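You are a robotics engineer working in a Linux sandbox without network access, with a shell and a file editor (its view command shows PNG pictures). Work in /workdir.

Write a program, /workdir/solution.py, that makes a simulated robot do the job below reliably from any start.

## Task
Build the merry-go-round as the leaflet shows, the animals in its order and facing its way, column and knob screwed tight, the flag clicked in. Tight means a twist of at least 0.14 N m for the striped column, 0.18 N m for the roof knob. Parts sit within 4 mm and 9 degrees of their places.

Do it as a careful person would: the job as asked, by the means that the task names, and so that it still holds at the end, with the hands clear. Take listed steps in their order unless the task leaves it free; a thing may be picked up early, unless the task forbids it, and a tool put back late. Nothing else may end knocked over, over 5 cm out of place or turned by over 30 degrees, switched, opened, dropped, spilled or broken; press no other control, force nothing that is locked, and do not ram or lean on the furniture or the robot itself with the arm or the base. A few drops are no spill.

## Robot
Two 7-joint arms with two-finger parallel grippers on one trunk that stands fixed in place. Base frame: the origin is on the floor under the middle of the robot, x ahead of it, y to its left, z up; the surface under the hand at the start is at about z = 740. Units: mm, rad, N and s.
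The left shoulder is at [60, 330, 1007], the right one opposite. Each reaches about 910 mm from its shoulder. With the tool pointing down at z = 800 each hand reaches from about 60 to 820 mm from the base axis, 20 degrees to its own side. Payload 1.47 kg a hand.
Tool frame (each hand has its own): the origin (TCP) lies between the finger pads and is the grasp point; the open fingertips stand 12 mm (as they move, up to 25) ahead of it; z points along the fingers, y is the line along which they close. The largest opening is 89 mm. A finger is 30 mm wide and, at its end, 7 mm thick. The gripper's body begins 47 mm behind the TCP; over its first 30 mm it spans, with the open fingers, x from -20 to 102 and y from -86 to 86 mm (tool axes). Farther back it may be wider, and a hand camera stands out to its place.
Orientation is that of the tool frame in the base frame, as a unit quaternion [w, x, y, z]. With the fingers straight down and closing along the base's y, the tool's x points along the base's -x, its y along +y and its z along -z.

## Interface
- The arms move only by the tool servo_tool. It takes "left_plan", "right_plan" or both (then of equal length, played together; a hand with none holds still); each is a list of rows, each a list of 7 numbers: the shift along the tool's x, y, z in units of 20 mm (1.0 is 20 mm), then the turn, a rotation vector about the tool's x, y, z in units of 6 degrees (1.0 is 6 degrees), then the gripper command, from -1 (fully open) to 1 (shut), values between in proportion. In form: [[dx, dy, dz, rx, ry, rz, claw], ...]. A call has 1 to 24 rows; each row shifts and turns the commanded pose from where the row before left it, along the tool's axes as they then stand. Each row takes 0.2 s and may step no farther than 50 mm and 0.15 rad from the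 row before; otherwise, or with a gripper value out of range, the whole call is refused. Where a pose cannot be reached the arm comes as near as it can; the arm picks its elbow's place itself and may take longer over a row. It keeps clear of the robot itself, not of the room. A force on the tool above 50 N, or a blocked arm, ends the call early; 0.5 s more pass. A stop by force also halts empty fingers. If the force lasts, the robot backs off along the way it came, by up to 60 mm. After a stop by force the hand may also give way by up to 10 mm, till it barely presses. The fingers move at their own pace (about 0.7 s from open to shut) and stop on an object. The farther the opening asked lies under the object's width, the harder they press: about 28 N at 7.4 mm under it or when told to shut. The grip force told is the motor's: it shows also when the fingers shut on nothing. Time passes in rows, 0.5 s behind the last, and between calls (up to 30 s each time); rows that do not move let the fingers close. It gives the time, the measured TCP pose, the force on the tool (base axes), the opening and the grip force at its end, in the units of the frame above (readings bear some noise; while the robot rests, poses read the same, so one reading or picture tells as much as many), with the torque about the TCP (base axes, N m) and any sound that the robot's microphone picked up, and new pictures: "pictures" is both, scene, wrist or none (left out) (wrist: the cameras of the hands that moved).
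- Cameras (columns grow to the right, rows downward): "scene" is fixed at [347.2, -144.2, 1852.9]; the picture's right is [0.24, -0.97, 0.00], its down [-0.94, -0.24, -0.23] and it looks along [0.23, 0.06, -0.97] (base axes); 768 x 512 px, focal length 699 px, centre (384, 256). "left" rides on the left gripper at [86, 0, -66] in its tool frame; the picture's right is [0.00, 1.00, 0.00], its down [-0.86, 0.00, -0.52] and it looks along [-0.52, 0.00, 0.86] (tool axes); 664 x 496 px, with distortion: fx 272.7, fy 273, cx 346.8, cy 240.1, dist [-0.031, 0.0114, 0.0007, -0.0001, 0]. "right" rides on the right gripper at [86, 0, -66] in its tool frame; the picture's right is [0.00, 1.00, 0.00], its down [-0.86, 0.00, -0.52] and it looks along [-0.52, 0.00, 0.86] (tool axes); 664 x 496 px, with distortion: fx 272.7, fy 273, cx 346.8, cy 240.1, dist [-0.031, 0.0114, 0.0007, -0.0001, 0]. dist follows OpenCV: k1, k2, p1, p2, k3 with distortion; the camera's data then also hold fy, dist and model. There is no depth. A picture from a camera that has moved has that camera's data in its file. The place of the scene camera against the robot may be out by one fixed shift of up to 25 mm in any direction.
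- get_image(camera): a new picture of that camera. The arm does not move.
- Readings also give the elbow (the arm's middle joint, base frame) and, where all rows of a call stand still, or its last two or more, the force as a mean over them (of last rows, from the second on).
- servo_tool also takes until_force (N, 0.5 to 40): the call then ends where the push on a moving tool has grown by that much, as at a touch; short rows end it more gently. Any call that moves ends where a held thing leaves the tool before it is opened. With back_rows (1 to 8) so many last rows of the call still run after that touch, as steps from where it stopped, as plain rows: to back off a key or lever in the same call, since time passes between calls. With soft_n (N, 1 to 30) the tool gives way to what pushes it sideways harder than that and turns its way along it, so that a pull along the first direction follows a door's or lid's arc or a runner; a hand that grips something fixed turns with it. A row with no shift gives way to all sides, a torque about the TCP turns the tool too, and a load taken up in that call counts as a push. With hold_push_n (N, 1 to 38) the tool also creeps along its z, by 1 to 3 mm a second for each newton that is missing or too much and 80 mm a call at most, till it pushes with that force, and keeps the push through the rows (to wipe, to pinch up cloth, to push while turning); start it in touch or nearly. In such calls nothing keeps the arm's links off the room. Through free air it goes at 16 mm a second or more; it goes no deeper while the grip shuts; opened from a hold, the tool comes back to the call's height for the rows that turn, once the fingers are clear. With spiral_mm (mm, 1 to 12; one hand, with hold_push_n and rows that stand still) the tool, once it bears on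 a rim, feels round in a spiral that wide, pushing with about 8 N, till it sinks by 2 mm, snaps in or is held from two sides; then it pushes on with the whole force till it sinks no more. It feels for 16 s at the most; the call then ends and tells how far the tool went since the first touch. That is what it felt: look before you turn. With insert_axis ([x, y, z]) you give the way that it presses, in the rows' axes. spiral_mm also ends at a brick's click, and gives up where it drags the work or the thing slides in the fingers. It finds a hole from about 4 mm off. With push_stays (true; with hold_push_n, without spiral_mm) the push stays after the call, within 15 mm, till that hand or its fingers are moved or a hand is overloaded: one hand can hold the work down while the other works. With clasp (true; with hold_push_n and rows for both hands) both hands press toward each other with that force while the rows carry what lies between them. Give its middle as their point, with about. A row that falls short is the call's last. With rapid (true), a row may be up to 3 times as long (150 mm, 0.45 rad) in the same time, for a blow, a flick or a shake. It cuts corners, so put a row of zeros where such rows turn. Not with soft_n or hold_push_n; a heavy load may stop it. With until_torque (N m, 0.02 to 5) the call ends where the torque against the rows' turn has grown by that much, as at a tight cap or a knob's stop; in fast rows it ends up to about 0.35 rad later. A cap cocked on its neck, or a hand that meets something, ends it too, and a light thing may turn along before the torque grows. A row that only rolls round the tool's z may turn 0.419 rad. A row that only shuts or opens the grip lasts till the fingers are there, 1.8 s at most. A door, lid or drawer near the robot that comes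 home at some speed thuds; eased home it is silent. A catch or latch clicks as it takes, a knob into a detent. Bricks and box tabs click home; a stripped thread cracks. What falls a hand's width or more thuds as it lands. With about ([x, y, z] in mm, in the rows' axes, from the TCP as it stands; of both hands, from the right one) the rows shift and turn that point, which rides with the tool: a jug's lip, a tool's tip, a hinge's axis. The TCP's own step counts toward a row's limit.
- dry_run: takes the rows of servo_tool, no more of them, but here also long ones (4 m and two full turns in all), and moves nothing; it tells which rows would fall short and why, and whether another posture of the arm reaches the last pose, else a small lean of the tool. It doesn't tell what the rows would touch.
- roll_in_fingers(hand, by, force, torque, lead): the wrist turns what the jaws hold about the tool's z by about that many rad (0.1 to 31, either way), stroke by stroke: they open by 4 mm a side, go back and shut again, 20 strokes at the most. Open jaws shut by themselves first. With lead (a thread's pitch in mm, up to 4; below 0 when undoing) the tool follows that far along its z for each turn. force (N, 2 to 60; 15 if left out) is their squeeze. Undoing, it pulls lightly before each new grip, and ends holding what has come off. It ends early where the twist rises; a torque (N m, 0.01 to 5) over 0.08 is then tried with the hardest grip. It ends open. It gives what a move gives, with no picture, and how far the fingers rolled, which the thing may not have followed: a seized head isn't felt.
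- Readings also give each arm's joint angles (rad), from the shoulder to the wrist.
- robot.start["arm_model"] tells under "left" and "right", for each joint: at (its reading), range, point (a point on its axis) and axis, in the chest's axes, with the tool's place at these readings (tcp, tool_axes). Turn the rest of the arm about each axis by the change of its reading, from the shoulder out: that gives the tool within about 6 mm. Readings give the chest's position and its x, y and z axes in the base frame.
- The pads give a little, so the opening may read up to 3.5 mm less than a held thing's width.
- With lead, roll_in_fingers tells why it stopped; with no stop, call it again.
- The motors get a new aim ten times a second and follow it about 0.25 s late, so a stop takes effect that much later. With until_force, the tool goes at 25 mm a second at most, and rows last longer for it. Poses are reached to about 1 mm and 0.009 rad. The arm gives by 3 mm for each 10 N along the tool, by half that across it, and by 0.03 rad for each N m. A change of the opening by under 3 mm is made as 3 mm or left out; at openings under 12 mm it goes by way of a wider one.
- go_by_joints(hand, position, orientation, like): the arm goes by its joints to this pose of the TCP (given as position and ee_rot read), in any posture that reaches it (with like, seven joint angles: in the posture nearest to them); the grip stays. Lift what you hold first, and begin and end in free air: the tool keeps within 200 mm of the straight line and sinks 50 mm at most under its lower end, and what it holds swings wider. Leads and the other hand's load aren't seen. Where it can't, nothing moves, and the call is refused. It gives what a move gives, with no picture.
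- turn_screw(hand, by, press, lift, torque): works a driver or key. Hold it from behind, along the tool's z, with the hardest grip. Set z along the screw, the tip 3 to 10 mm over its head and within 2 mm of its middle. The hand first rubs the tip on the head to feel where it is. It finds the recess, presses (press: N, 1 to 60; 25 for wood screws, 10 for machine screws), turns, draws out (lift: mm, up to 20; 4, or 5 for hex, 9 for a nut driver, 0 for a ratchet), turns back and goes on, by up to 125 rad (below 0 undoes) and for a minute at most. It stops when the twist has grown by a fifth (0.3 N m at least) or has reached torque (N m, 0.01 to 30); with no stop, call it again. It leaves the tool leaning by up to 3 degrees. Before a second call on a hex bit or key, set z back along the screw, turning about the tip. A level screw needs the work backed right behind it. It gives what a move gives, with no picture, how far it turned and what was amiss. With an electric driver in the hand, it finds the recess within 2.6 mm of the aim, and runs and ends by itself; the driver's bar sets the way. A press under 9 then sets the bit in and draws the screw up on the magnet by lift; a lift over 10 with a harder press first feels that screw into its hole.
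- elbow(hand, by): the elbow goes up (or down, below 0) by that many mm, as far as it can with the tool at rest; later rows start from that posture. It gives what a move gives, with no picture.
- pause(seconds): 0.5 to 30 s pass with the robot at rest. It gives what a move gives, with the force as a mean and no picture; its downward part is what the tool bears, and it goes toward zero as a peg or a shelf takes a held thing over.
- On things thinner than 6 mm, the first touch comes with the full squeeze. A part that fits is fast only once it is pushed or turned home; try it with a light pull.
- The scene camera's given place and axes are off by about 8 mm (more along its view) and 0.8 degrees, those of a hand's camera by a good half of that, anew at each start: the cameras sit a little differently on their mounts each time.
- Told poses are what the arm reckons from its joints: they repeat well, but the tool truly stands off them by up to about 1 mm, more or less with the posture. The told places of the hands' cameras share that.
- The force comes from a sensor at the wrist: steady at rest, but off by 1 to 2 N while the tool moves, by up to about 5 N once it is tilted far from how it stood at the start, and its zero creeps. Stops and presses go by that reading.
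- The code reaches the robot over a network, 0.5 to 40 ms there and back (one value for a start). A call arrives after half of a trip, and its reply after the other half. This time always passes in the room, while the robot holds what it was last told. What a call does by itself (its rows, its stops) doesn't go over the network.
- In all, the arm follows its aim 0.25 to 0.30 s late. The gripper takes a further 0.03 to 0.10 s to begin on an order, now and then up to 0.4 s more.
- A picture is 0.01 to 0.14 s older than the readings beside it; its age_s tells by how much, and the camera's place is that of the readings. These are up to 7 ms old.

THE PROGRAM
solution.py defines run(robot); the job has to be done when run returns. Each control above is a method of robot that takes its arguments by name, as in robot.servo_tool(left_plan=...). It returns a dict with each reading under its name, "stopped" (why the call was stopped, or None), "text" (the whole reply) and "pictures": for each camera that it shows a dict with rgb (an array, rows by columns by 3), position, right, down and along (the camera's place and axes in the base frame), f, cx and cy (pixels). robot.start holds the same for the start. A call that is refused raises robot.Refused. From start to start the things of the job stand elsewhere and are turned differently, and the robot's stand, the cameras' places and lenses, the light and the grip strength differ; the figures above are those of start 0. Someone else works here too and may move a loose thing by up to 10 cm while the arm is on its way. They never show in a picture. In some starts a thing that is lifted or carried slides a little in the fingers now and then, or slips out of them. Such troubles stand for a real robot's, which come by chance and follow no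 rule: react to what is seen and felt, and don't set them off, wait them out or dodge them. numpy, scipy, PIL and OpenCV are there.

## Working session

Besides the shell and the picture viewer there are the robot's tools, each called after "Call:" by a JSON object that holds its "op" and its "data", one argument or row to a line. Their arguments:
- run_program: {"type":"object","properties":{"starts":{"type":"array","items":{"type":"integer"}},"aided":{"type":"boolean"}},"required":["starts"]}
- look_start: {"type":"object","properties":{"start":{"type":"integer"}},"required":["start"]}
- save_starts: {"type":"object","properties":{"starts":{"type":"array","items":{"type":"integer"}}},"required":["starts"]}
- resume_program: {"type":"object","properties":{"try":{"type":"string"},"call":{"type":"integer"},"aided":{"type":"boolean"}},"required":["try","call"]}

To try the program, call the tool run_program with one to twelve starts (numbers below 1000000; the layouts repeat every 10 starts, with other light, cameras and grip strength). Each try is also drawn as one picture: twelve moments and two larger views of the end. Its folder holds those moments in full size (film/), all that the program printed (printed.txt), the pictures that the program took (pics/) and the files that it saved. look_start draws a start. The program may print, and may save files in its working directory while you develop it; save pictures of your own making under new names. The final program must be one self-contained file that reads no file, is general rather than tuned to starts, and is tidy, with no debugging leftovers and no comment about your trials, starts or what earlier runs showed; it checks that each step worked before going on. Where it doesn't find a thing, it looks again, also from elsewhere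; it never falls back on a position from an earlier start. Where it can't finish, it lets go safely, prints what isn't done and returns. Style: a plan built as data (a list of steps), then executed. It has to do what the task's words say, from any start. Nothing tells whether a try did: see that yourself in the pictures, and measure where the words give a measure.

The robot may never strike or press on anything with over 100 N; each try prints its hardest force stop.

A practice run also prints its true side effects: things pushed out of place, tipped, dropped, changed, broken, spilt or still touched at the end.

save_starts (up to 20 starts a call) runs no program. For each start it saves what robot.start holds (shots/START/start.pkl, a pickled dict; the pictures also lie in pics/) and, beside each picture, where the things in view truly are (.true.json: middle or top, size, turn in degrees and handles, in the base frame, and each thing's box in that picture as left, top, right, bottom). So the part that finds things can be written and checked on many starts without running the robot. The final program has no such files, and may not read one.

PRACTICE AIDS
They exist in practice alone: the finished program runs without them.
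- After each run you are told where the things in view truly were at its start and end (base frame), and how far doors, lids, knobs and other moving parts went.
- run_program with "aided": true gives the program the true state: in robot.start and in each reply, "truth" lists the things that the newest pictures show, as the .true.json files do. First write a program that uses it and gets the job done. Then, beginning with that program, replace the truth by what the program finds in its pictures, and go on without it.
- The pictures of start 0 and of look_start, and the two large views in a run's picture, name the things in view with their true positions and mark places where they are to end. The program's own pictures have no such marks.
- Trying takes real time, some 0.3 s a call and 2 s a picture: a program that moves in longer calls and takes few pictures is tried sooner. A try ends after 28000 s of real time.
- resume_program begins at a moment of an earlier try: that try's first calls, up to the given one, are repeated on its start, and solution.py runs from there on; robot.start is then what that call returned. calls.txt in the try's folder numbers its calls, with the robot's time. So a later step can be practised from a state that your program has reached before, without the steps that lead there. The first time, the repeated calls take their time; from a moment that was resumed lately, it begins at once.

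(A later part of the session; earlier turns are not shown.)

```bash
cd /workdir && wc -l dev/*.py && cat dev/b.sh && cat dev/trace.py
```

```text
    96 dev/10_geometry.py
    60 dev/20_mesh.py
    79 dev/25_shapes.py
    39 dev/30_gripper.py
   165 dev/40_arm.py
   124 dev/45_parts.py
   208 dev/50_views.py
    99 dev/55_fit.py
   120 dev/60_find.py
    80 dev/65_space.py
   125 dev/70_table.py
    79 dev/75_choose.py
   492 dev/80_builder.py
    36 dev/90_plan.py
    10 dev/dbg.py
    84 dev/lib0.py
    53 dev/lib1.py
   112 dev/trace.py
  2061 total
#!/bin/bash
# b.sh            final build;  b.sh dev [STOP] [runs/NNN_startS/stateK.pkl]   build with the trace
cd /workdir; cat dev/[0-9][0-9]_*.py > solution.py
if [ "$1" = dev ]; then
  cat dev/trace.py >> solution.py; echo "STOP = ${2:-99}" >> solution.py
  python3 -c "
import sys,pickle
b=open(sys.argv[1],'rb').read() if sys.argv[1] else None
print('RESUME =',repr(b))
if b: print('resume at call',pickle.loads(b)['n'],file=sys.stderr)" "$3" >> solution.py
fi
python3 -c "import ast;ast.parse(open('/workdir/solution.py').read())"; wc -l solution.py


# ---- development trace (not part of the final program)
import pickle, time, traceback
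np.set_printoptions(suppress=True, linewidth=200, precision=1)
DEV = dict(depth=0, n=0, truth={}, t0=time.process_time(), pics=0)
TRUE_NAMES = {'merry-go-round base': 'base', 'round platform': 'platform', 'square pole': 'pole', 'striped roof': 'roof', 'striped column': 'column', 'roof knob': 'knob', 'peg flag': 'flag'}
def log(*a):
    with open('log.txt', 'a') as f: print(f"{DEV['n']:4d}" + ' ' * DEV['depth'], *a, file=f)
def extra(l): return ' | '.join(x.split('; the commanded pose')[0][:170] for x in l['text'].split('\n') if not x.startswith(('left_', 'right_', 'chest', 'time', 'pictures', 'truth')) and 'joints allow' not in x)
def brief(v):
    if isinstance(v, Arm): return v.side[0].upper()
    if isinstance(v, Part): return v.name
    if isinstance(v, Step): return v.part
    if isinstance(v, Grip): return str(v.name)
    if isinstance(v, Site): return f'site({v.host and v.host.name},{v.slot},{v.spin})'
    if isinstance(v, Choice): return f'{v.cost:.1f} {brief(v.arm)} {brief(v.grip)} {brief(v.site)}'
    if isinstance(v, View): return 'v%d' % v.number
    if isinstance(v, np.ndarray) and v.shape == (4, 4): return f'{v[:3, 3].round().astype(int)}z{(v[:3, 2] * 10).round().astype(int)}x{(v[:3, 0] * 10).round().astype(int)}'
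    if isinstance(v, float): return f'{v:.2f}'
    if isinstance(v, tuple) and len(v) < 4: return '(' + ','.join(map(brief, v)) + ')'
    if isinstance(v, list): return f'[{len(v)}]'
    return str(v)[:60]
def off(part):
    ts = [t for t in DEV['truth'].get(part.name, [])]
    if part.pose is None or not ts: return ''
    c = apply(part.pose, part.shape.corners); mid = apply(part.pose, part.shape.middle)
    t = min(ts, key=lambda t: norm(np.array(t['centre']) - mid))
    return f"{part.name} off {mid - t['centre']} yaw {np.degrees(wrap(heading(part.pose[:, 0]) - rad(t['yaw']), part.kind.period or 1e-9)):.0f} tilt {t['tilt']}/{np.degrees(math.acos(min(1, part.pose[2, 2]))):.1f}"
def traced(cls, name, after=None, quiet=False):
    f = getattr(cls, name)
    def g(self, *a, **k):
        if not quiet: log(name, *map(brief, a))
        DEV['depth'] += 1
        try:
            r = f(self, *a, **k)
        except Trouble as e:
            if not hasattr(e, 'told'): e.told = 1; log('!!', type(e).__name__, e)
            raise
        finally:
            DEV['depth'] -= 1
        if quiet: log(name, *map(brief, a), '->', brief(r), after(self, *a) if after else '')
        return r
    setattr(cls, name, g)
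for _n in 'calibrate_camera inspect pick line_up enter lower screw move_nearer spin click screw_column park_ recover confirm approach_'.split():
    if hasattr(Builder, _n): traced(Builder, _n)
traced(Builder, 'sink', lambda s, a, site, b: f'h {s.height(a, site):.1f} F {a.read("contact_force")}', True); traced(Builder, 'best', quiet=True); traced(Builder, 'lookout', quiet=True); traced(Builder, 'starts_thread', quiet=True)
traced(Table, 'relocate', lambda s, v, p: off(p), True); traced(Table, 'track_upright', lambda s, v, p: off(p), True)
traced(Table, 'track_load', lambda s, v: off(v.arm.load), True); traced(Table, 'track_toy', lambda s, v: off(s['platform'] if s['platform'].built else s['base']), True)
traced(Table, 'discover', lambda s, *a: [p.name for p in s.missing], True)
_travel = Builder.travel
def travel(self, arm, goal):
    try: _travel(self, arm, goal)
    except Trouble as e: log('travel failed', brief(arm), brief(arm.aim), brief(goal), arm.read('joint angles'), e); raise
Builder.travel = travel
_look = Arm.look
def look(self):
    v = _look(self); v.number = DEV['n']; DEV['pics'] += 1
    if self.load and DEV['truth'].get(self.load.name):
        t = min(DEV['truth'][self.load.name], key=lambda t: norm(np.array(t['centre']) - self.load.middle)); c = apply(inv(self.tool), t['centre'])
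        if DEV.get('held') is not self.taken_from: DEV['held'], DEV['c'] = self.taken_from, apply(self.hold, self.load.shape.middle)
        if norm(c - DEV['c']) > 2.2: log('?? SLID', self.load.name, c - DEV['c'], 'down is', -self.tool[2, :3], 'tilt', t['tilt'])
        DEV['c'] = c
    pickle.dump(dict(DEV['picture'][self.side], tool=self.tool, gap=self.gap, side=self.side, truth=DEV['raw'], mount=self.mount, gain=self.gain, load=self.load and (self.load.name, self.hold, vars(self.grip)), parts=[(p.name, p.pose, p.built, p.slot) for p in DEV['builder'].table.parts]), open(f'v{v.number}.pkl', 'wb'))
    return v
Arm.look = look
class Spy:
    def __init__(s, robot): s.robot = robot; s.start = robot.start; s.Refused = robot.Refused
    def __getattr__(s, name):
        def call(**k):
            DEV['n'] += 1; r = getattr(s.robot, name)(**k)
            if name == 'get_image':
                DEV['picture'], DEV['raw'] = r['pictures'], r.get('truth'); DEV['truth'] = {}
                for t in r.get('truth') or []: DEV['truth'].setdefault(TRUE_NAMES.get(t['name'], t['name'].replace('wooden ', '')), []).append(t)
            elif name == 'dry_run':
                if 'fall short' in r['text']: log('dry', r['text'][:200].replace('\n', ' '))
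            else:
                side = k.get('hand') or ('left' if 'left_plan' in k else 'right'); e = extra(r).replace('the force on the tool changed by as much as was asked', 'touch')
                if e or name != 'servo_tool' or 'hold_push_n' in k or DEV.get('e'): log(name[:5], side[0], np.array(r[side + '_position']), 'F', np.array(r[side + '_contact_force']), 'gap', r[side + '_finger_gap'], e)
                DEV['e'] = 'touch' in e
            DEV['time'] = r.get('time', DEV.get('time'))
            if (DEV['time'] or 0) > DEV.get('until', 600): log('!! time cap'); print('time cap'); raise SystemExit
            return r
        return call
_carry_out = Builder.carry_out
def carry_out(self, step):
    number = [k for k, s in enumerate(PLAN) if s is step][0]
    if number < DEV.get('skip', 0): return True
    state = dict(step=number, parts=[(p.pose, p.built, p.slot) for p in self.table.parts], arms=[(a.mount, a.gain, a.opening) for a in self.arms], n=DEV['n'], time=DEV.get('time'))
    pickle.dump(state, open(f'state{number}.pkl', 'wb'))
    log(f"== step {number} {step.part} t={DEV.get('time')} cpu={time.process_time() - DEV['t0']:.0f} pics={DEV['pics']}")
    if number >= STOP: raise SystemExit
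    DEV['until'] = (DEV.get('time') or 1e5) + 520
    return _carry_out(self, step)
Builder.carry_out = carry_out
_survey = Builder.survey
def survey(self):
    DEV['builder'] = self
    if RESUME:
        state = pickle.loads(RESUME); DEV['skip'], DEV['n'] = state['step'], state['n']; DEV['time'] = state.get('time')
        for p, v in zip(self.table.parts, state['parts']): p.pose, p.built, p.slot = v
        for a, v in zip(self.arms, state['arms']): a.mount, a.gain, a.opening = v
        return
    _survey(self)
    for a in self.arms: log('mount', a.mount[:3, 3], np.degrees(rotvec(a.mount)))
Builder.survey = survey
_run = run
def run(robot):
    try: _run(Spy(robot))
    except SystemExit: pass
    except Exception: log(traceback.format_exc()); print(traceback.format_exc()[-300:])
    log(f"== end t={DEV.get('time')} cpu={time.process_time() - DEV['t0']:.0f} pics={DEV['pics']}")
```

```bash
cd /workdir && cat dev/80_builder.py dev/90_plan.py
```

```text
# ---------------------------------------------------------------------------------------------------- getting about

CAMERA = np.array([86.0, 0.0, -66.0])       # in the tool frame
STATIONS = [  # rounds of places to look from: x, y and the heading, all toward the arm's own side, and the tilt
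    [(330, 170, 0, 30), (560, 170, 0, 30), (560, 430, 10, 30), (330, 430, 20, 30)],
    [(450, 520, 50, 25), (660, 330, 0, 20), (640, 120, -25, 30), (400, 60, -50, 25), (380, 300, 0, 0)],
]


class Scout:
    """Moves the arms through free air, and finds out with their cameras where things are."""

    def __init__(self, robot, names):
        self.arms = [Arm(robot, 'right'), Arm(robot, 'left')]
        self.table = Table(names)

    def other(self, arm):
        return self.arms[arm is self.arms[0]]

    def space(self, arm, *without):
        other = self.other(arm)
        hand = apply(other.tool, np.vstack([box_corners(box) for box in hand_boxes(other.gap)]))
        return Space([hand, *self.table.clouds(arm.load, *without)])

    def travel(self, arm, goal):
        """Takes the hand to the goal; by its joints, high over everything, if it finds no other way."""
        space = self.space(arm)
        route = next((route for route in routes(arm, goal, space) if arm.can_follow(route)), None)
        if route and arm.follow(route + [goal]):
            return
        if route and 'force' in arm.reply['text'].partition('stopped')[2]:
            raise Trouble(f'the {arm.side} hand met something on its way')
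        floor = max([TABLE_Z + 130] + [apply(part.pose, part.shape.corners)[:, 2].max() for part in self.table.toy]) + 70
        start, via = (shifted(T, Z * max(0, floor - underside(arm, T))) for T in (arm.aim, goal))
        if any(space.room(arm, line(A, B, 15)) < min(space.room(arm, [A]), 15) - 1.5 for A, B in ((arm.aim, start), (goal, via))):
            raise Trouble(f'the {arm.side} hand has no free way')
        arm.follow([start])
        if underside(arm, arm.tool) < floor - 30:
            raise Trouble(f'the {arm.side} hand cannot get clear')
        arm.swing(via)
        arm.go([goal])

    def visit(self, arm, goal):
        """A picture from there, in a list that is empty if the hand cannot get there."""
        if arm.joints.solve([goal])[1][0] > 6 or self.space(arm).room(arm, [goal]) < 20:
            return []
        try:
            self.travel(arm, goal)
        except Trouble:
            return []
        return [arm.look()]

    def park(self, arm):
        """Takes the arm out of the way, and back into its easiest posture."""
        if apart(arm.aim, arm.home)[0] > 10:
            self.travel(arm, arm.home)
            arm.set_gap(FULL_GAP)
        if np.abs(arm.read('joint angles') - arm.joints.solve([arm.home])[0][0]).max() > 0.6:
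            arm.swing(arm.home)

    def scan(self, arm, stations):
        self.park(self.other(arm))
        views = []
        for x, y, facing, tilt in stations:
            facing = rad(facing) * arm.outward
            views += self.visit(arm, pose((x, y * arm.outward, 1085), hand_rotation(facing, rad(tilt), facing)))
        return views

    def regard(self, arm, point, facing, tilt, toward, distance):
        """Looks at a point; the angles are in degrees, and the headings count from the way to it from the shoulder."""
        ahead = heading(point - arm.joints.shoulder)
        R = hand_rotation(ahead + rad(facing), rad(tilt), ahead + rad(toward))
        return self.visit(arm, pose(point - R @ (CAMERA + distance * unit((-0.3, 0, 1))), R))

    def calibrate_camera(self, arm):
        """Calibrates on the big round parts; returns the pictures taken for that."""
        marks, views, sightings = [self.table[name] for name in ('base', 'platform', 'roof')], [], []
        for stations in STATIONS:
            views += self.scan(arm, stations)
            sightings = [sighting for part in marks for sighting in sight(views, part)]
            if any(part is marks[0] for _, part, _ in sightings):
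                break
        else:
            raise Trouble('the base is nowhere to be seen')
        calibrate(arm, sightings)
        more = [view for angles in ((-100, 20, 0, 290), (0, 15, 0, 270), (100, 20, 0, 290), (60, 45, 60, 330),
                                    (-60, 45, -60, 330)) for view in self.regard(arm, marks[0].middle, *angles)]
        arm.mount = np.eye(4)
        calibrate(arm, sightings + [sighting for part in marks for sighting in sight(more, part)])
        self.park(arm)
        return views + [arm.look()], more

    def survey(self):
        table, (wide, near) = self.table, zip(*(self.calibrate_camera(arm) for arm in self.arms[::-1]))
        views = sum(wide, [])
        table['base'].built = True
        table['leaflet'].pose = find_leaflet(views, table['leaflet'])[0]
        table.discover(views)
        table.discover(sum(near, []))
        self.search_for(table.missing)

    def search_for(self, parts, near=None):
        """Looks for these parts from one place after another till they are found."""
        def lost():
            return [part for part in parts if part.pose is None and part.name != 'holder']

        if near is not None:
            arm = min(self.arms, key=lambda arm: norm(arm.joints.shoulder - near))
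            self.park(self.other(arm))
            for angles in ((0, 20, 0, 300), (50, 35, 50, 300), (-50, 35, -50, 300)):
                if lost():
                    self.table.discover(self.regard(arm, near, *angles))
        for stations, arm in itertools.product(STATIONS[::-1], self.arms):
            if lost():
                self.table.discover(self.scan(arm, stations))

    def inspect(self, arm, part):
        """Measures a part of the toy from above with this arm's camera; tells how well the picture bears it out."""
        self.park(self.other(arm))
        point = apply(part.pose, part.heart)
        for angles in ((0, 25, 0, 230), (40, 35, 40, 260), (-40, 35, -40, 260), (0, 45, 0, 320)):
            for view in self.regard(arm, point, *angles):
                if self.table.track_toy(view):
                    return self.table.track_upright(view, part)
        raise Trouble('the toy is not where it was')


# ---------------------------------------------------------------------------------------------------- handling parts

class Moved(Trouble):
    """A part is no longer where it was."""


def pecks(spacing):
    """Offsets in rings round the aim, for feeling where a part goes in."""
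    grid = [spacing * (a * level(0) + b * level(math.pi / 3)) for a in range(-2, 3) for b in range(-2, 3) if abs(a + b) < 3]
    return sorted(grid, key=lambda offset: (round(norm(offset) / spacing), heading(offset)))


class Handler(Scout):
    """Picks parts up, and puts them where they belong."""

    def approach(self, arm, part, grip):
        """Brings the open hand round the part, measuring the part on the way."""
        self.park(self.other(arm))
        arm.opening = grip.opening
        self.travel(arm, backed(part.pose @ grip.pick, HOVER))
        for distance in (30, 0):
            before, view = part.pose, arm.look()
            if part.built:
                self.table.track_toy(view)
                self.table.track_upright(view, part)
            else:
                if not self.table.relocate(view, part):
                    part.pose = None
                self.table.review(view, part)
            if part.pose is None or norm(part.middle - apply(before, part.heart)) > 15 or apart(before, part.pose)[1] > 0.3:
                raise Moved(f'the {part.name} has been moved')
            goal = part.pose @ grip.pick
            way = [backed(goal, distance + 25), backed(goal, distance)]
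            if min(self.space(arm).hand_room(T, grip.opening) for T in way + [goal]) < TIGHT - 1.5:
                raise Moved(f'there is no room beside the {part.name}')
            arm.go(line(arm.aim, way[0]) + line(way[0], way[1], 12 if distance else 4), until_force=8)

    def pick(self, arm, part, grip):
        self.approach(arm, part, grip)
        arm.correct(part.pose @ grip.pick)
        arm.set_gap(0)
        if not -3.5 < arm.gap - grip.width < 3.5:
            arm.set_gap(grip.opening)
            raise Trouble(f'the fingers did not get hold of the {part.name}')
        arm.taken_from, hold = part.pose, inv(arm.tool) @ part.pose
        swivel = turn_between((hold @ grip.tool)[:3, 1], Y)
        hold = turned(hold, swivel, apply(hold, grip.point))
        arm.load, arm.grip, arm.hold = part, grip, shifted(hold, -Y * apply(hold, grip.point)[1])
        self.lift(arm)

    def lift(self, arm):
        """Lifts the load off the table, sideways first if something hangs over it."""
        space, rise = self.space(arm, *[self.table['holder']] * (arm.load.name == 'pole')), 25 + 2 * arm.load.kind.lift
        ways = [[shifted(arm.aim, aside + Z * height) for height in (3, rise / 2, rise, 60)]
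                for aside in [0 * X] + [length * level(k * math.pi / 4) for length in (15, 35) for k in range(8)]]
        rooms = [min(space.part_room(arm.load, T @ arm.hold) for T in line(arm.aim, way[0], 6) + way)
                 if min(space.hand_room(T, arm.gap) for T in way) > TIGHT - 1.5 else 0 for way in ways]
        way = ways[0 if rooms[0] > 3 or arm.load.name == 'pole' else np.argmax(rooms)]
        arm.go(line(arm.aim, shifted(arm.aim, Z * 3), 1.5) + line(shifted(arm.aim, Z * 3), way[0], 8) + way[1:3])

    def lookout(self, view, site):
        """A pose near the site from which the camera sees it past the hand and its load (None if there is none)."""
        arm, space = view.arm, self.space(view.arm)
        R, target = (site.pose @ inv(arm.hold))[:3, :3], apply(site.pose, Z * site.travel)
        ball = 16 * np.vstack([np.eye(3), -np.eye(3)])
        for distance, pitch, side in itertools.product(range(140, 350, 30), (0.5, 0.3, 0.8, 0.1), (0, 0.25, -0.25)):
            spot = CAMERA + distance * unit((-pitch, side, 1))
            probes, T = apply(view.tool, spot + ball), pose(target - R @ spot, R)
            if (view.shows(probes).all()
                    and not hidden(arm.load.shape, arm.load.pose, view.eye[:3, 3], probes).any()
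                    and not any(hidden(part.shape, part.pose, apply(T, CAMERA), target[None] + Z * 15)[0]
                                for part in self.table.toy if part is not site.host)
                    and arm.joints.solve([T])[1][0] < 6 and space.room(arm, [T]) > 18):
                return T
        return None

    def line_up(self, arm, site):
        """Brings the load over its site, after measuring both."""
        table, view = self.table, arm.look()
        table.track_load(view)
        lookout = site.host and arm.load.shape.radius < 90 and self.lookout(view, site)
        if isinstance(lookout, np.ndarray):
            self.travel(arm, lookout)
            view = arm.look()
            table.track_load(view)
            if not table.track_toy(view):
                raise Trouble('the toy is not where it was')
            table.track_upright(view, site.host)
        for _ in range(3):
            self.travel(arm, shifted(site.pose, Z * (site.travel + CLEAR)) @ inv(arm.hold))
            before = site.pose
            if site.host and not isinstance(lookout, np.ndarray):
                table.track_toy(self.other(arm).look(), ignore=7)
            if table.track_load(arm.look())[0] + apart(before, site.pose)[0] < 6:
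                return

    def height(self, arm, site):
        """How high the load is over its seat, allowing for how the arm gives."""
        return arm.load.pose[2, 3] - site.pose[2, 3]

    def sink(self, arm, site, bottom):
        """Lowers the load to that height over its seat, giving way where it is pushed aside; tells whether it got there."""
        free = arm.read('contact_force')
        for _ in range(7):
            left = self.height(arm, site) - bottom
            if left < 12 or arm.shift(-Z * (left - 5), 3, until_force=6):
                arm.shift(-Z * (self.height(arm, site) - bottom + 2), 1, until_force=4)
            if self.height(arm, site) < bottom + 2:
                return True
            arm.go([shifted(arm.aim, -Z * 2.8)] * 2)
            push = arm.read('contact_force') - free
            blocked = push[2] > 4
            if blocked and norm(push[:2]) < 1.2:
                break
            arm.go([shifted(arm.aim, np.r_[0.2 * push[:2].clip(-6, 6) + 0.6 * blocked * unit(push[:2]), 3.5 * blocked])])
        return False

    def enter(self, arm, site, step):
        """Feels round the site till the load goes in."""
        for offset in pecks(1.2 * step.play):
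            start = shifted(site.pose, Z * (site.travel + 3) + offset) @ inv(arm.hold)
            arm.go(line(arm.aim, start, 8))
            arm.correct(start)
            if self.sink(arm, site, max(site.travel - 8, 0)) and (step.part != 'knob' or self.starts_thread(arm)):
                return
            arm.shift(Z * (site.travel + 3 - self.height(arm, site)))
        arm.shift(Z * CLEAR)
        raise Trouble(f'the {step.part} does not go in')

    def lower(self, arm, site):
        if not self.sink(arm, site, 0.5):
            arm.shift(Z * (site.travel + CLEAR - self.height(arm, site)), 5)
            raise Trouble(f'the {arm.load.name} jams on its way down')

    def let_go(self, arm, width):
        arm.load = None
        arm.set_gap(width + RELEASE)
        arm.go(line(arm.aim, backed(arm.aim, 45), 10))

    def starts_thread(self, arm):
        """Turns the load a little under a light push, and tries with a light pull whether the thread holds it."""
        start, axis = arm.aim, arm.load.pose[:3, 3]
        arm.follow([turned(start, -Z * angle, axis) for angle in np.linspace(0, 1.4, 12)], hold_push_n=4)
        pushing = arm.read('contact_force')[2]
        arm.follow(line(arm.aim, shifted(arm.aim, Z * 2.6), 0.7) + [shifted(arm.aim, Z * 2.6)] * 2)
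        holds = arm.read('contact_force')[2] < pushing - 6
        arm.follow([shifted(arm.aim, -Z * 1.4)] if holds else [shifted(start, Z * 3)])
        return holds

    def screw(self, arm, part, step):
        """Turns what is between the fingers till it is tight."""
        arm.load, start = None, arm.tool[2, 3]
        for _ in range(5):
            if 'rose to the torque' in arm.do('roll_in_fingers', by=31, lead=PITCH, torque=step.torque):
                break
        else:
            raise Trouble(f'the {part.name} does not come tight')
        return start - arm.tool[2, 3]


# ---------------------------------------------------------------------------------------------------- building

PITCH = 1.25                # of both threads
ROD_TOP, PALM = 152.6, 47.2


class Builder(Handler):
    """Carries out the steps of the plan."""

    def __init__(self, robot, plan):
        super().__init__(robot, ['leaflet', 'base', 'platform', 'roof', 'column', 'elephant', 'rabbit', 'lion', 'crown ring',
                                 'flag', 'bearing ring', 'pony', 'pole', 'pole', 'pole', 'pole', 'knob', 'holder'])
        self.failures = []      # the arms and grips with which something went wrong

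    def sites(self, step):
        table, seat = self.table, pose(Z * (step.seat + step.thread))
        poles = table.all('pole', built=True)
        if step.part == 'pole':
            wanted = set(range(4)) - {pole.slot for pole in poles}
            places = [(table['platform'], hole(slot) @ turned(seat, Z * k * SQUARE, Z), slot)
                      for slot in range(4) for k in range(4)]
        elif step.host == 'pole':
            wanted = {(table['pony'].slot + step.ahead) % 4} if step.ahead else range(4)
            places = [(pole, turned(seat, Z * SQUARE, Z), pole.slot) for pole in poles]
        else:
            return [Site(table[step.host], turned(seat, Z * rad(yaw), Z), step.travel) for yaw in ALL_ROUND]
        return [Site(host, T, step.travel, slot, min(((slot - other + 2) % 4 - 2 for other in wanted), key=abs))
                for host, T, slot in places]

    def best(self, takes, sites):
        return choose(self.arms, Space(self.table.clouds()), takes, sites, self.failures)

    def fetch(self, step):
        """Gets the step's part into a hand that can fit it, turning the platform or moving the part first if need be."""
        for _ in range(8):
            parts = self.table.all(step.part, built=False)
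            self.search_for(parts)
            parts = [part for part in parts if part.pose is not None]
            if not parts:
                break
            choice = self.best(grips_on(parts, final=True), self.sites(step))
            try:
                if choice.cost > 9 and self.move_nearer(parts[0], step, choice.cost):
                    continue
                if choice.cost == math.inf:
                    break
                if choice.site.spin:
                    self.spin(choice.site.spin)
                    continue
                self.failures.append((choice.arm, choice.grip.name))
                if choice.part.shape.radius > 90 and choice.site.host.name != 'base' or step.part == 'platform':
                    self.inspect(choice.arm, choice.site.host)
                self.pick(choice.arm, choice.part, choice.grip)
                return choice
            except Moved:
                self.failures.clear()
        raise Trouble(f'the {step.part} cannot be picked up')

    def free_spot(self, part, side):
        """A place for the part on the left (1) or right (-1) of the table, with room round it and in easy reach."""
        spots = np.array(list(itertools.product(range(380, 661, 20), side * np.arange(0, 481, 20))), float)
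        room = cKDTree(np.vstack(self.table.clouds(part))[:, :2]).query(spots)[0] - part.shape.radius
        room = np.minimum(room, np.linalg.norm(spots - self.table['base'].middle[:2], axis=1) - 190)
        return spots[np.argmax(np.minimum(room, 60) - np.linalg.norm(spots - (450, 0), axis=1) / 10 - 1e3 * (room < 25))]

    def move_nearer(self, part, step, cost):
        """Sets the part down where it can be taken at less than this cost; tells whether there is such a place."""
        best, stand_in = Choice(cost - 2), Part(part.name)
        for side in sorted((1, -1), key=lambda side: -side * part.middle[1]):
            spot = self.free_spot(part, side)
            for yaw in range(0, 360, 45) if len(part.yaws(part.pose)) > 1 else ALL_ROUND[::3]:
                stand_in.pose = part.moved(part.pose, spot, rad(yaw))
                choice = self.best(grips_on([part], final=False), [Site(None, stand_in.pose)])
                if choice.cost < math.inf:
                    choice.cost = choice.cost / 3 + self.best(grips_on([stand_in], final=True), self.sites(step)).cost
                best = min(best, choice, key=lambda choice: choice.cost)
                if best.cost < 5:
                    break
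            if best.arm:
                self.pick(best.arm, part, best.grip)
                self.set_down(best.arm, best.site)
                return True
        return False

    def set_down(self, arm, site):
        part = arm.load
        self.line_up(arm, site)
        arm.go([shifted(site.pose @ inv(arm.hold), Z * (site.travel + 8))])
        self.lower(arm, site)
        self.let_go(arm, arm.grip.opening - RELEASE)
        part.pose = site.pose

    def spin(self, quarters):
        """Turns the platform by a quarter turn, with open fingers round the top of a pole."""
        table, options = self.table, []
        angle, axis = np.sign(quarters) * SQUARE, table['platform'].pose[:3, 3]
        for arm, pole in itertools.product(self.arms, table.all('pole', built=True)):
            for grip in grips((0, 0, 104), 10, 6, (0, 90, 180, 270), (0, 15, 30)):
                ends = [turned(pole.pose @ grip.tool, Z * angle * share, axis) for share in (0, 0.5, 1)]
                q, strain = arm.joints.solve([backed(ends[0], HOVER), *ends])
                if np.abs(np.diff(q[:, 6])).max() < 2 and strain.max() < math.inf:
                    space = self.space(arm)
                    room = min(space.hand_room(backed(ends[0], distance), grip.opening) for distance in (0, 30, 60))
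                    options.append((strain.max() + crowding(room) + grip.cost / 3 + 3 * (grip.name[1] % 180 != 0)
                                    + 3 * self.failures.count((arm, grip.name)), arm, pole, grip))
        cost, arm, pole, grip = min(options, key=lambda option: option[0], default=(math.inf,) + (None,) * 3)
        if cost == math.inf:
            raise Trouble('no hand can turn the platform')
        self.approach(arm, pole, grip)
        arm.set_gap(13)
        start, axis = arm.aim, table['platform'].pose[:3, 3]
        arm.follow([turned(start, Z * angle * share, axis) for share in np.minimum(np.linspace(0.05, 1.1, 22), 1)], until_force=12)
        table.spin(wrap(heading(arm.tool[:3, 3] - axis) - heading(start[:3, 3] - axis)))
        self.let_go(arm, 16)
        table.track_toy(arm.look())

    def fit(self, step):
        """Puts the step's part in its place and makes it fast, as far as that can be done without a new grip."""
        choice = self.fetch(step)
        arm, part, site = choice.arm, choice.part, choice.site
        for last in (False, False, True):
            try:
                self.line_up(arm, site)
                self.enter(arm, site, step)
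                if step.part not in ('knob', 'flag'):
                    self.lower(arm, site)
                break
            except Trouble:
                if last or not arm.load:
                    raise
        if step.part == 'flag':
            self.click(arm)
        if step.part == 'knob':
            self.screw(arm, part, step)
        self.let_go(arm, choice.grip.width if step.part != 'knob' else 40)
        part.built, part.slot, part.pose = True, site.slot, site.pose
        if step.part == 'knob':
            part.pose = shifted(part.pose, -Z * step.thread)
        if step.part == 'pole':
            part.pose = site.host.pose @ hole(site.slot) @ pose(Z * step.seat)
        self.failures.clear()
        return arm, part

    def click(self, arm):
        for force in (12, 20, 28, 36):
            arm.shift(-Z * 12, 0.6, until_force=force)
            if 'snap' in arm.reply['text'] or 'click' in arm.reply['text']:
                return
        raise Trouble('the flag does not click')

    def screw_column(self, step):
        column = self.table['column']
        above = grips((0, 0, ROD_TOP - PALM + 9 - fingertip(32)), 32, 0, ALL_ROUND, (0,))
        choice = self.best([(column, grip) for grip in above], [Site(None, column.pose)])
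        if choice.cost == math.inf:
            raise Trouble('no hand can get over the column')
        arm = choice.arm
        self.approach(arm, column, choice.grip)
        arm.correct(column.pose @ choice.grip.pick)
        if arm.shift(-Z * 13, 1, until_force=3):
            raise Trouble('the column is not standing on its stud')
        arm.shift(Z * 1.5)
        self.screw(arm, column, step)
        column.pose = shifted(column.pose, -Z * step.thread)
        self.let_go(arm, 40)
        return arm

    def confirm(self, arm, part):
        """Checks in a picture that the part has stayed in its place."""
        view = arm.look()
        self.table.track_toy(view)
        if self.table.track_upright(view, part) < SEEN + 0.08 and self.inspect(arm, part) < SEEN + 0.05:
            part.built, part.pose, part.slot, part.fallen = False, None, None, True
            raise Trouble(f'the {part.name} is not in its place')

    def recover(self, trouble):
        """Empties the hands and draws them back; looks for a part that has fallen."""
        for arm in self.arms:
            if arm.load:
                self.set_down(arm, Site(None, arm.taken_from, 14.0 * (arm.load.name == 'pole')))
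            elif self.space(arm).room(arm, [arm.aim]) < 15:
                arm.set_gap(max(arm.gap, arm.opening) + 4 * (arm.opening < 5))
                arm.follow(line(arm.aim, backed(arm.aim, 50), 10))
        if isinstance(trouble, Dropped):
            part, near = trouble.part, np.r_[trouble.part.middle[:2], TABLE_Z]
            part.pose, part.fallen = None, True
            self.search_for([part], near)

    def carry_out(self, step):
        """Tells whether the step could be done."""
        part = None
        for _ in range(4):
            try:
                if part is None or not part.built:
                    arm, part = self.fit(step)
                if step.part == 'column':
                    arm = self.screw_column(step)
                self.confirm(arm, part)
                return True
            except Trouble as trouble:
                print(f'{step.part}: {trouble}')
                self.recover(trouble)
        return False


# ---------------------------------------------------------------------------------------------------- the plan

@dataclass
class Step:
    part: str
    host: str                   # the part that takes it
    seat: float                 # how high over the host's foot its own ends up
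    travel: float               # how far it slides from where it enters ...
    thread: float = 0.0         # ... and how far it is then screwed
    play: float = 1.5           # how far off it may be and still go in
    torque: float = 0.0
    ahead: int = 0              # for an animal, how many poles it rides ahead of the pony


PLAN = [
    Step('bearing ring', 'base', seat=32, travel=43, play=3),
    Step('platform', 'base', seat=40, travel=35, play=3),
    Step('column', 'base', seat=75, travel=6.5, thread=5, torque=0.26),
    *(Step('pole', 'platform', seat=POLE_FOOT, travel=13.5) for _ in range(4)),
    *(Step(animal, 'pole', seat=26.5, travel=71, play=1, ahead=ahead)
      for ahead, animal in enumerate(('pony', 'elephant', 'rabbit', 'lion'))),
    Step('roof', 'column', seat=90, travel=63),
    Step('crown ring', 'column', seat=136, travel=17),
    Step('knob', 'column', seat=144, travel=2, thread=7, play=1, torque=0.26),
    Step('flag', 'knob', seat=15, travel=11, play=2),
]


def run(robot):
    builder = Builder(robot, PLAN)
    builder.survey()
    for step in PLAN:
        if not builder.carry_out(step):
            break
    for arm in builder.arms:
        builder.park(arm)
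```

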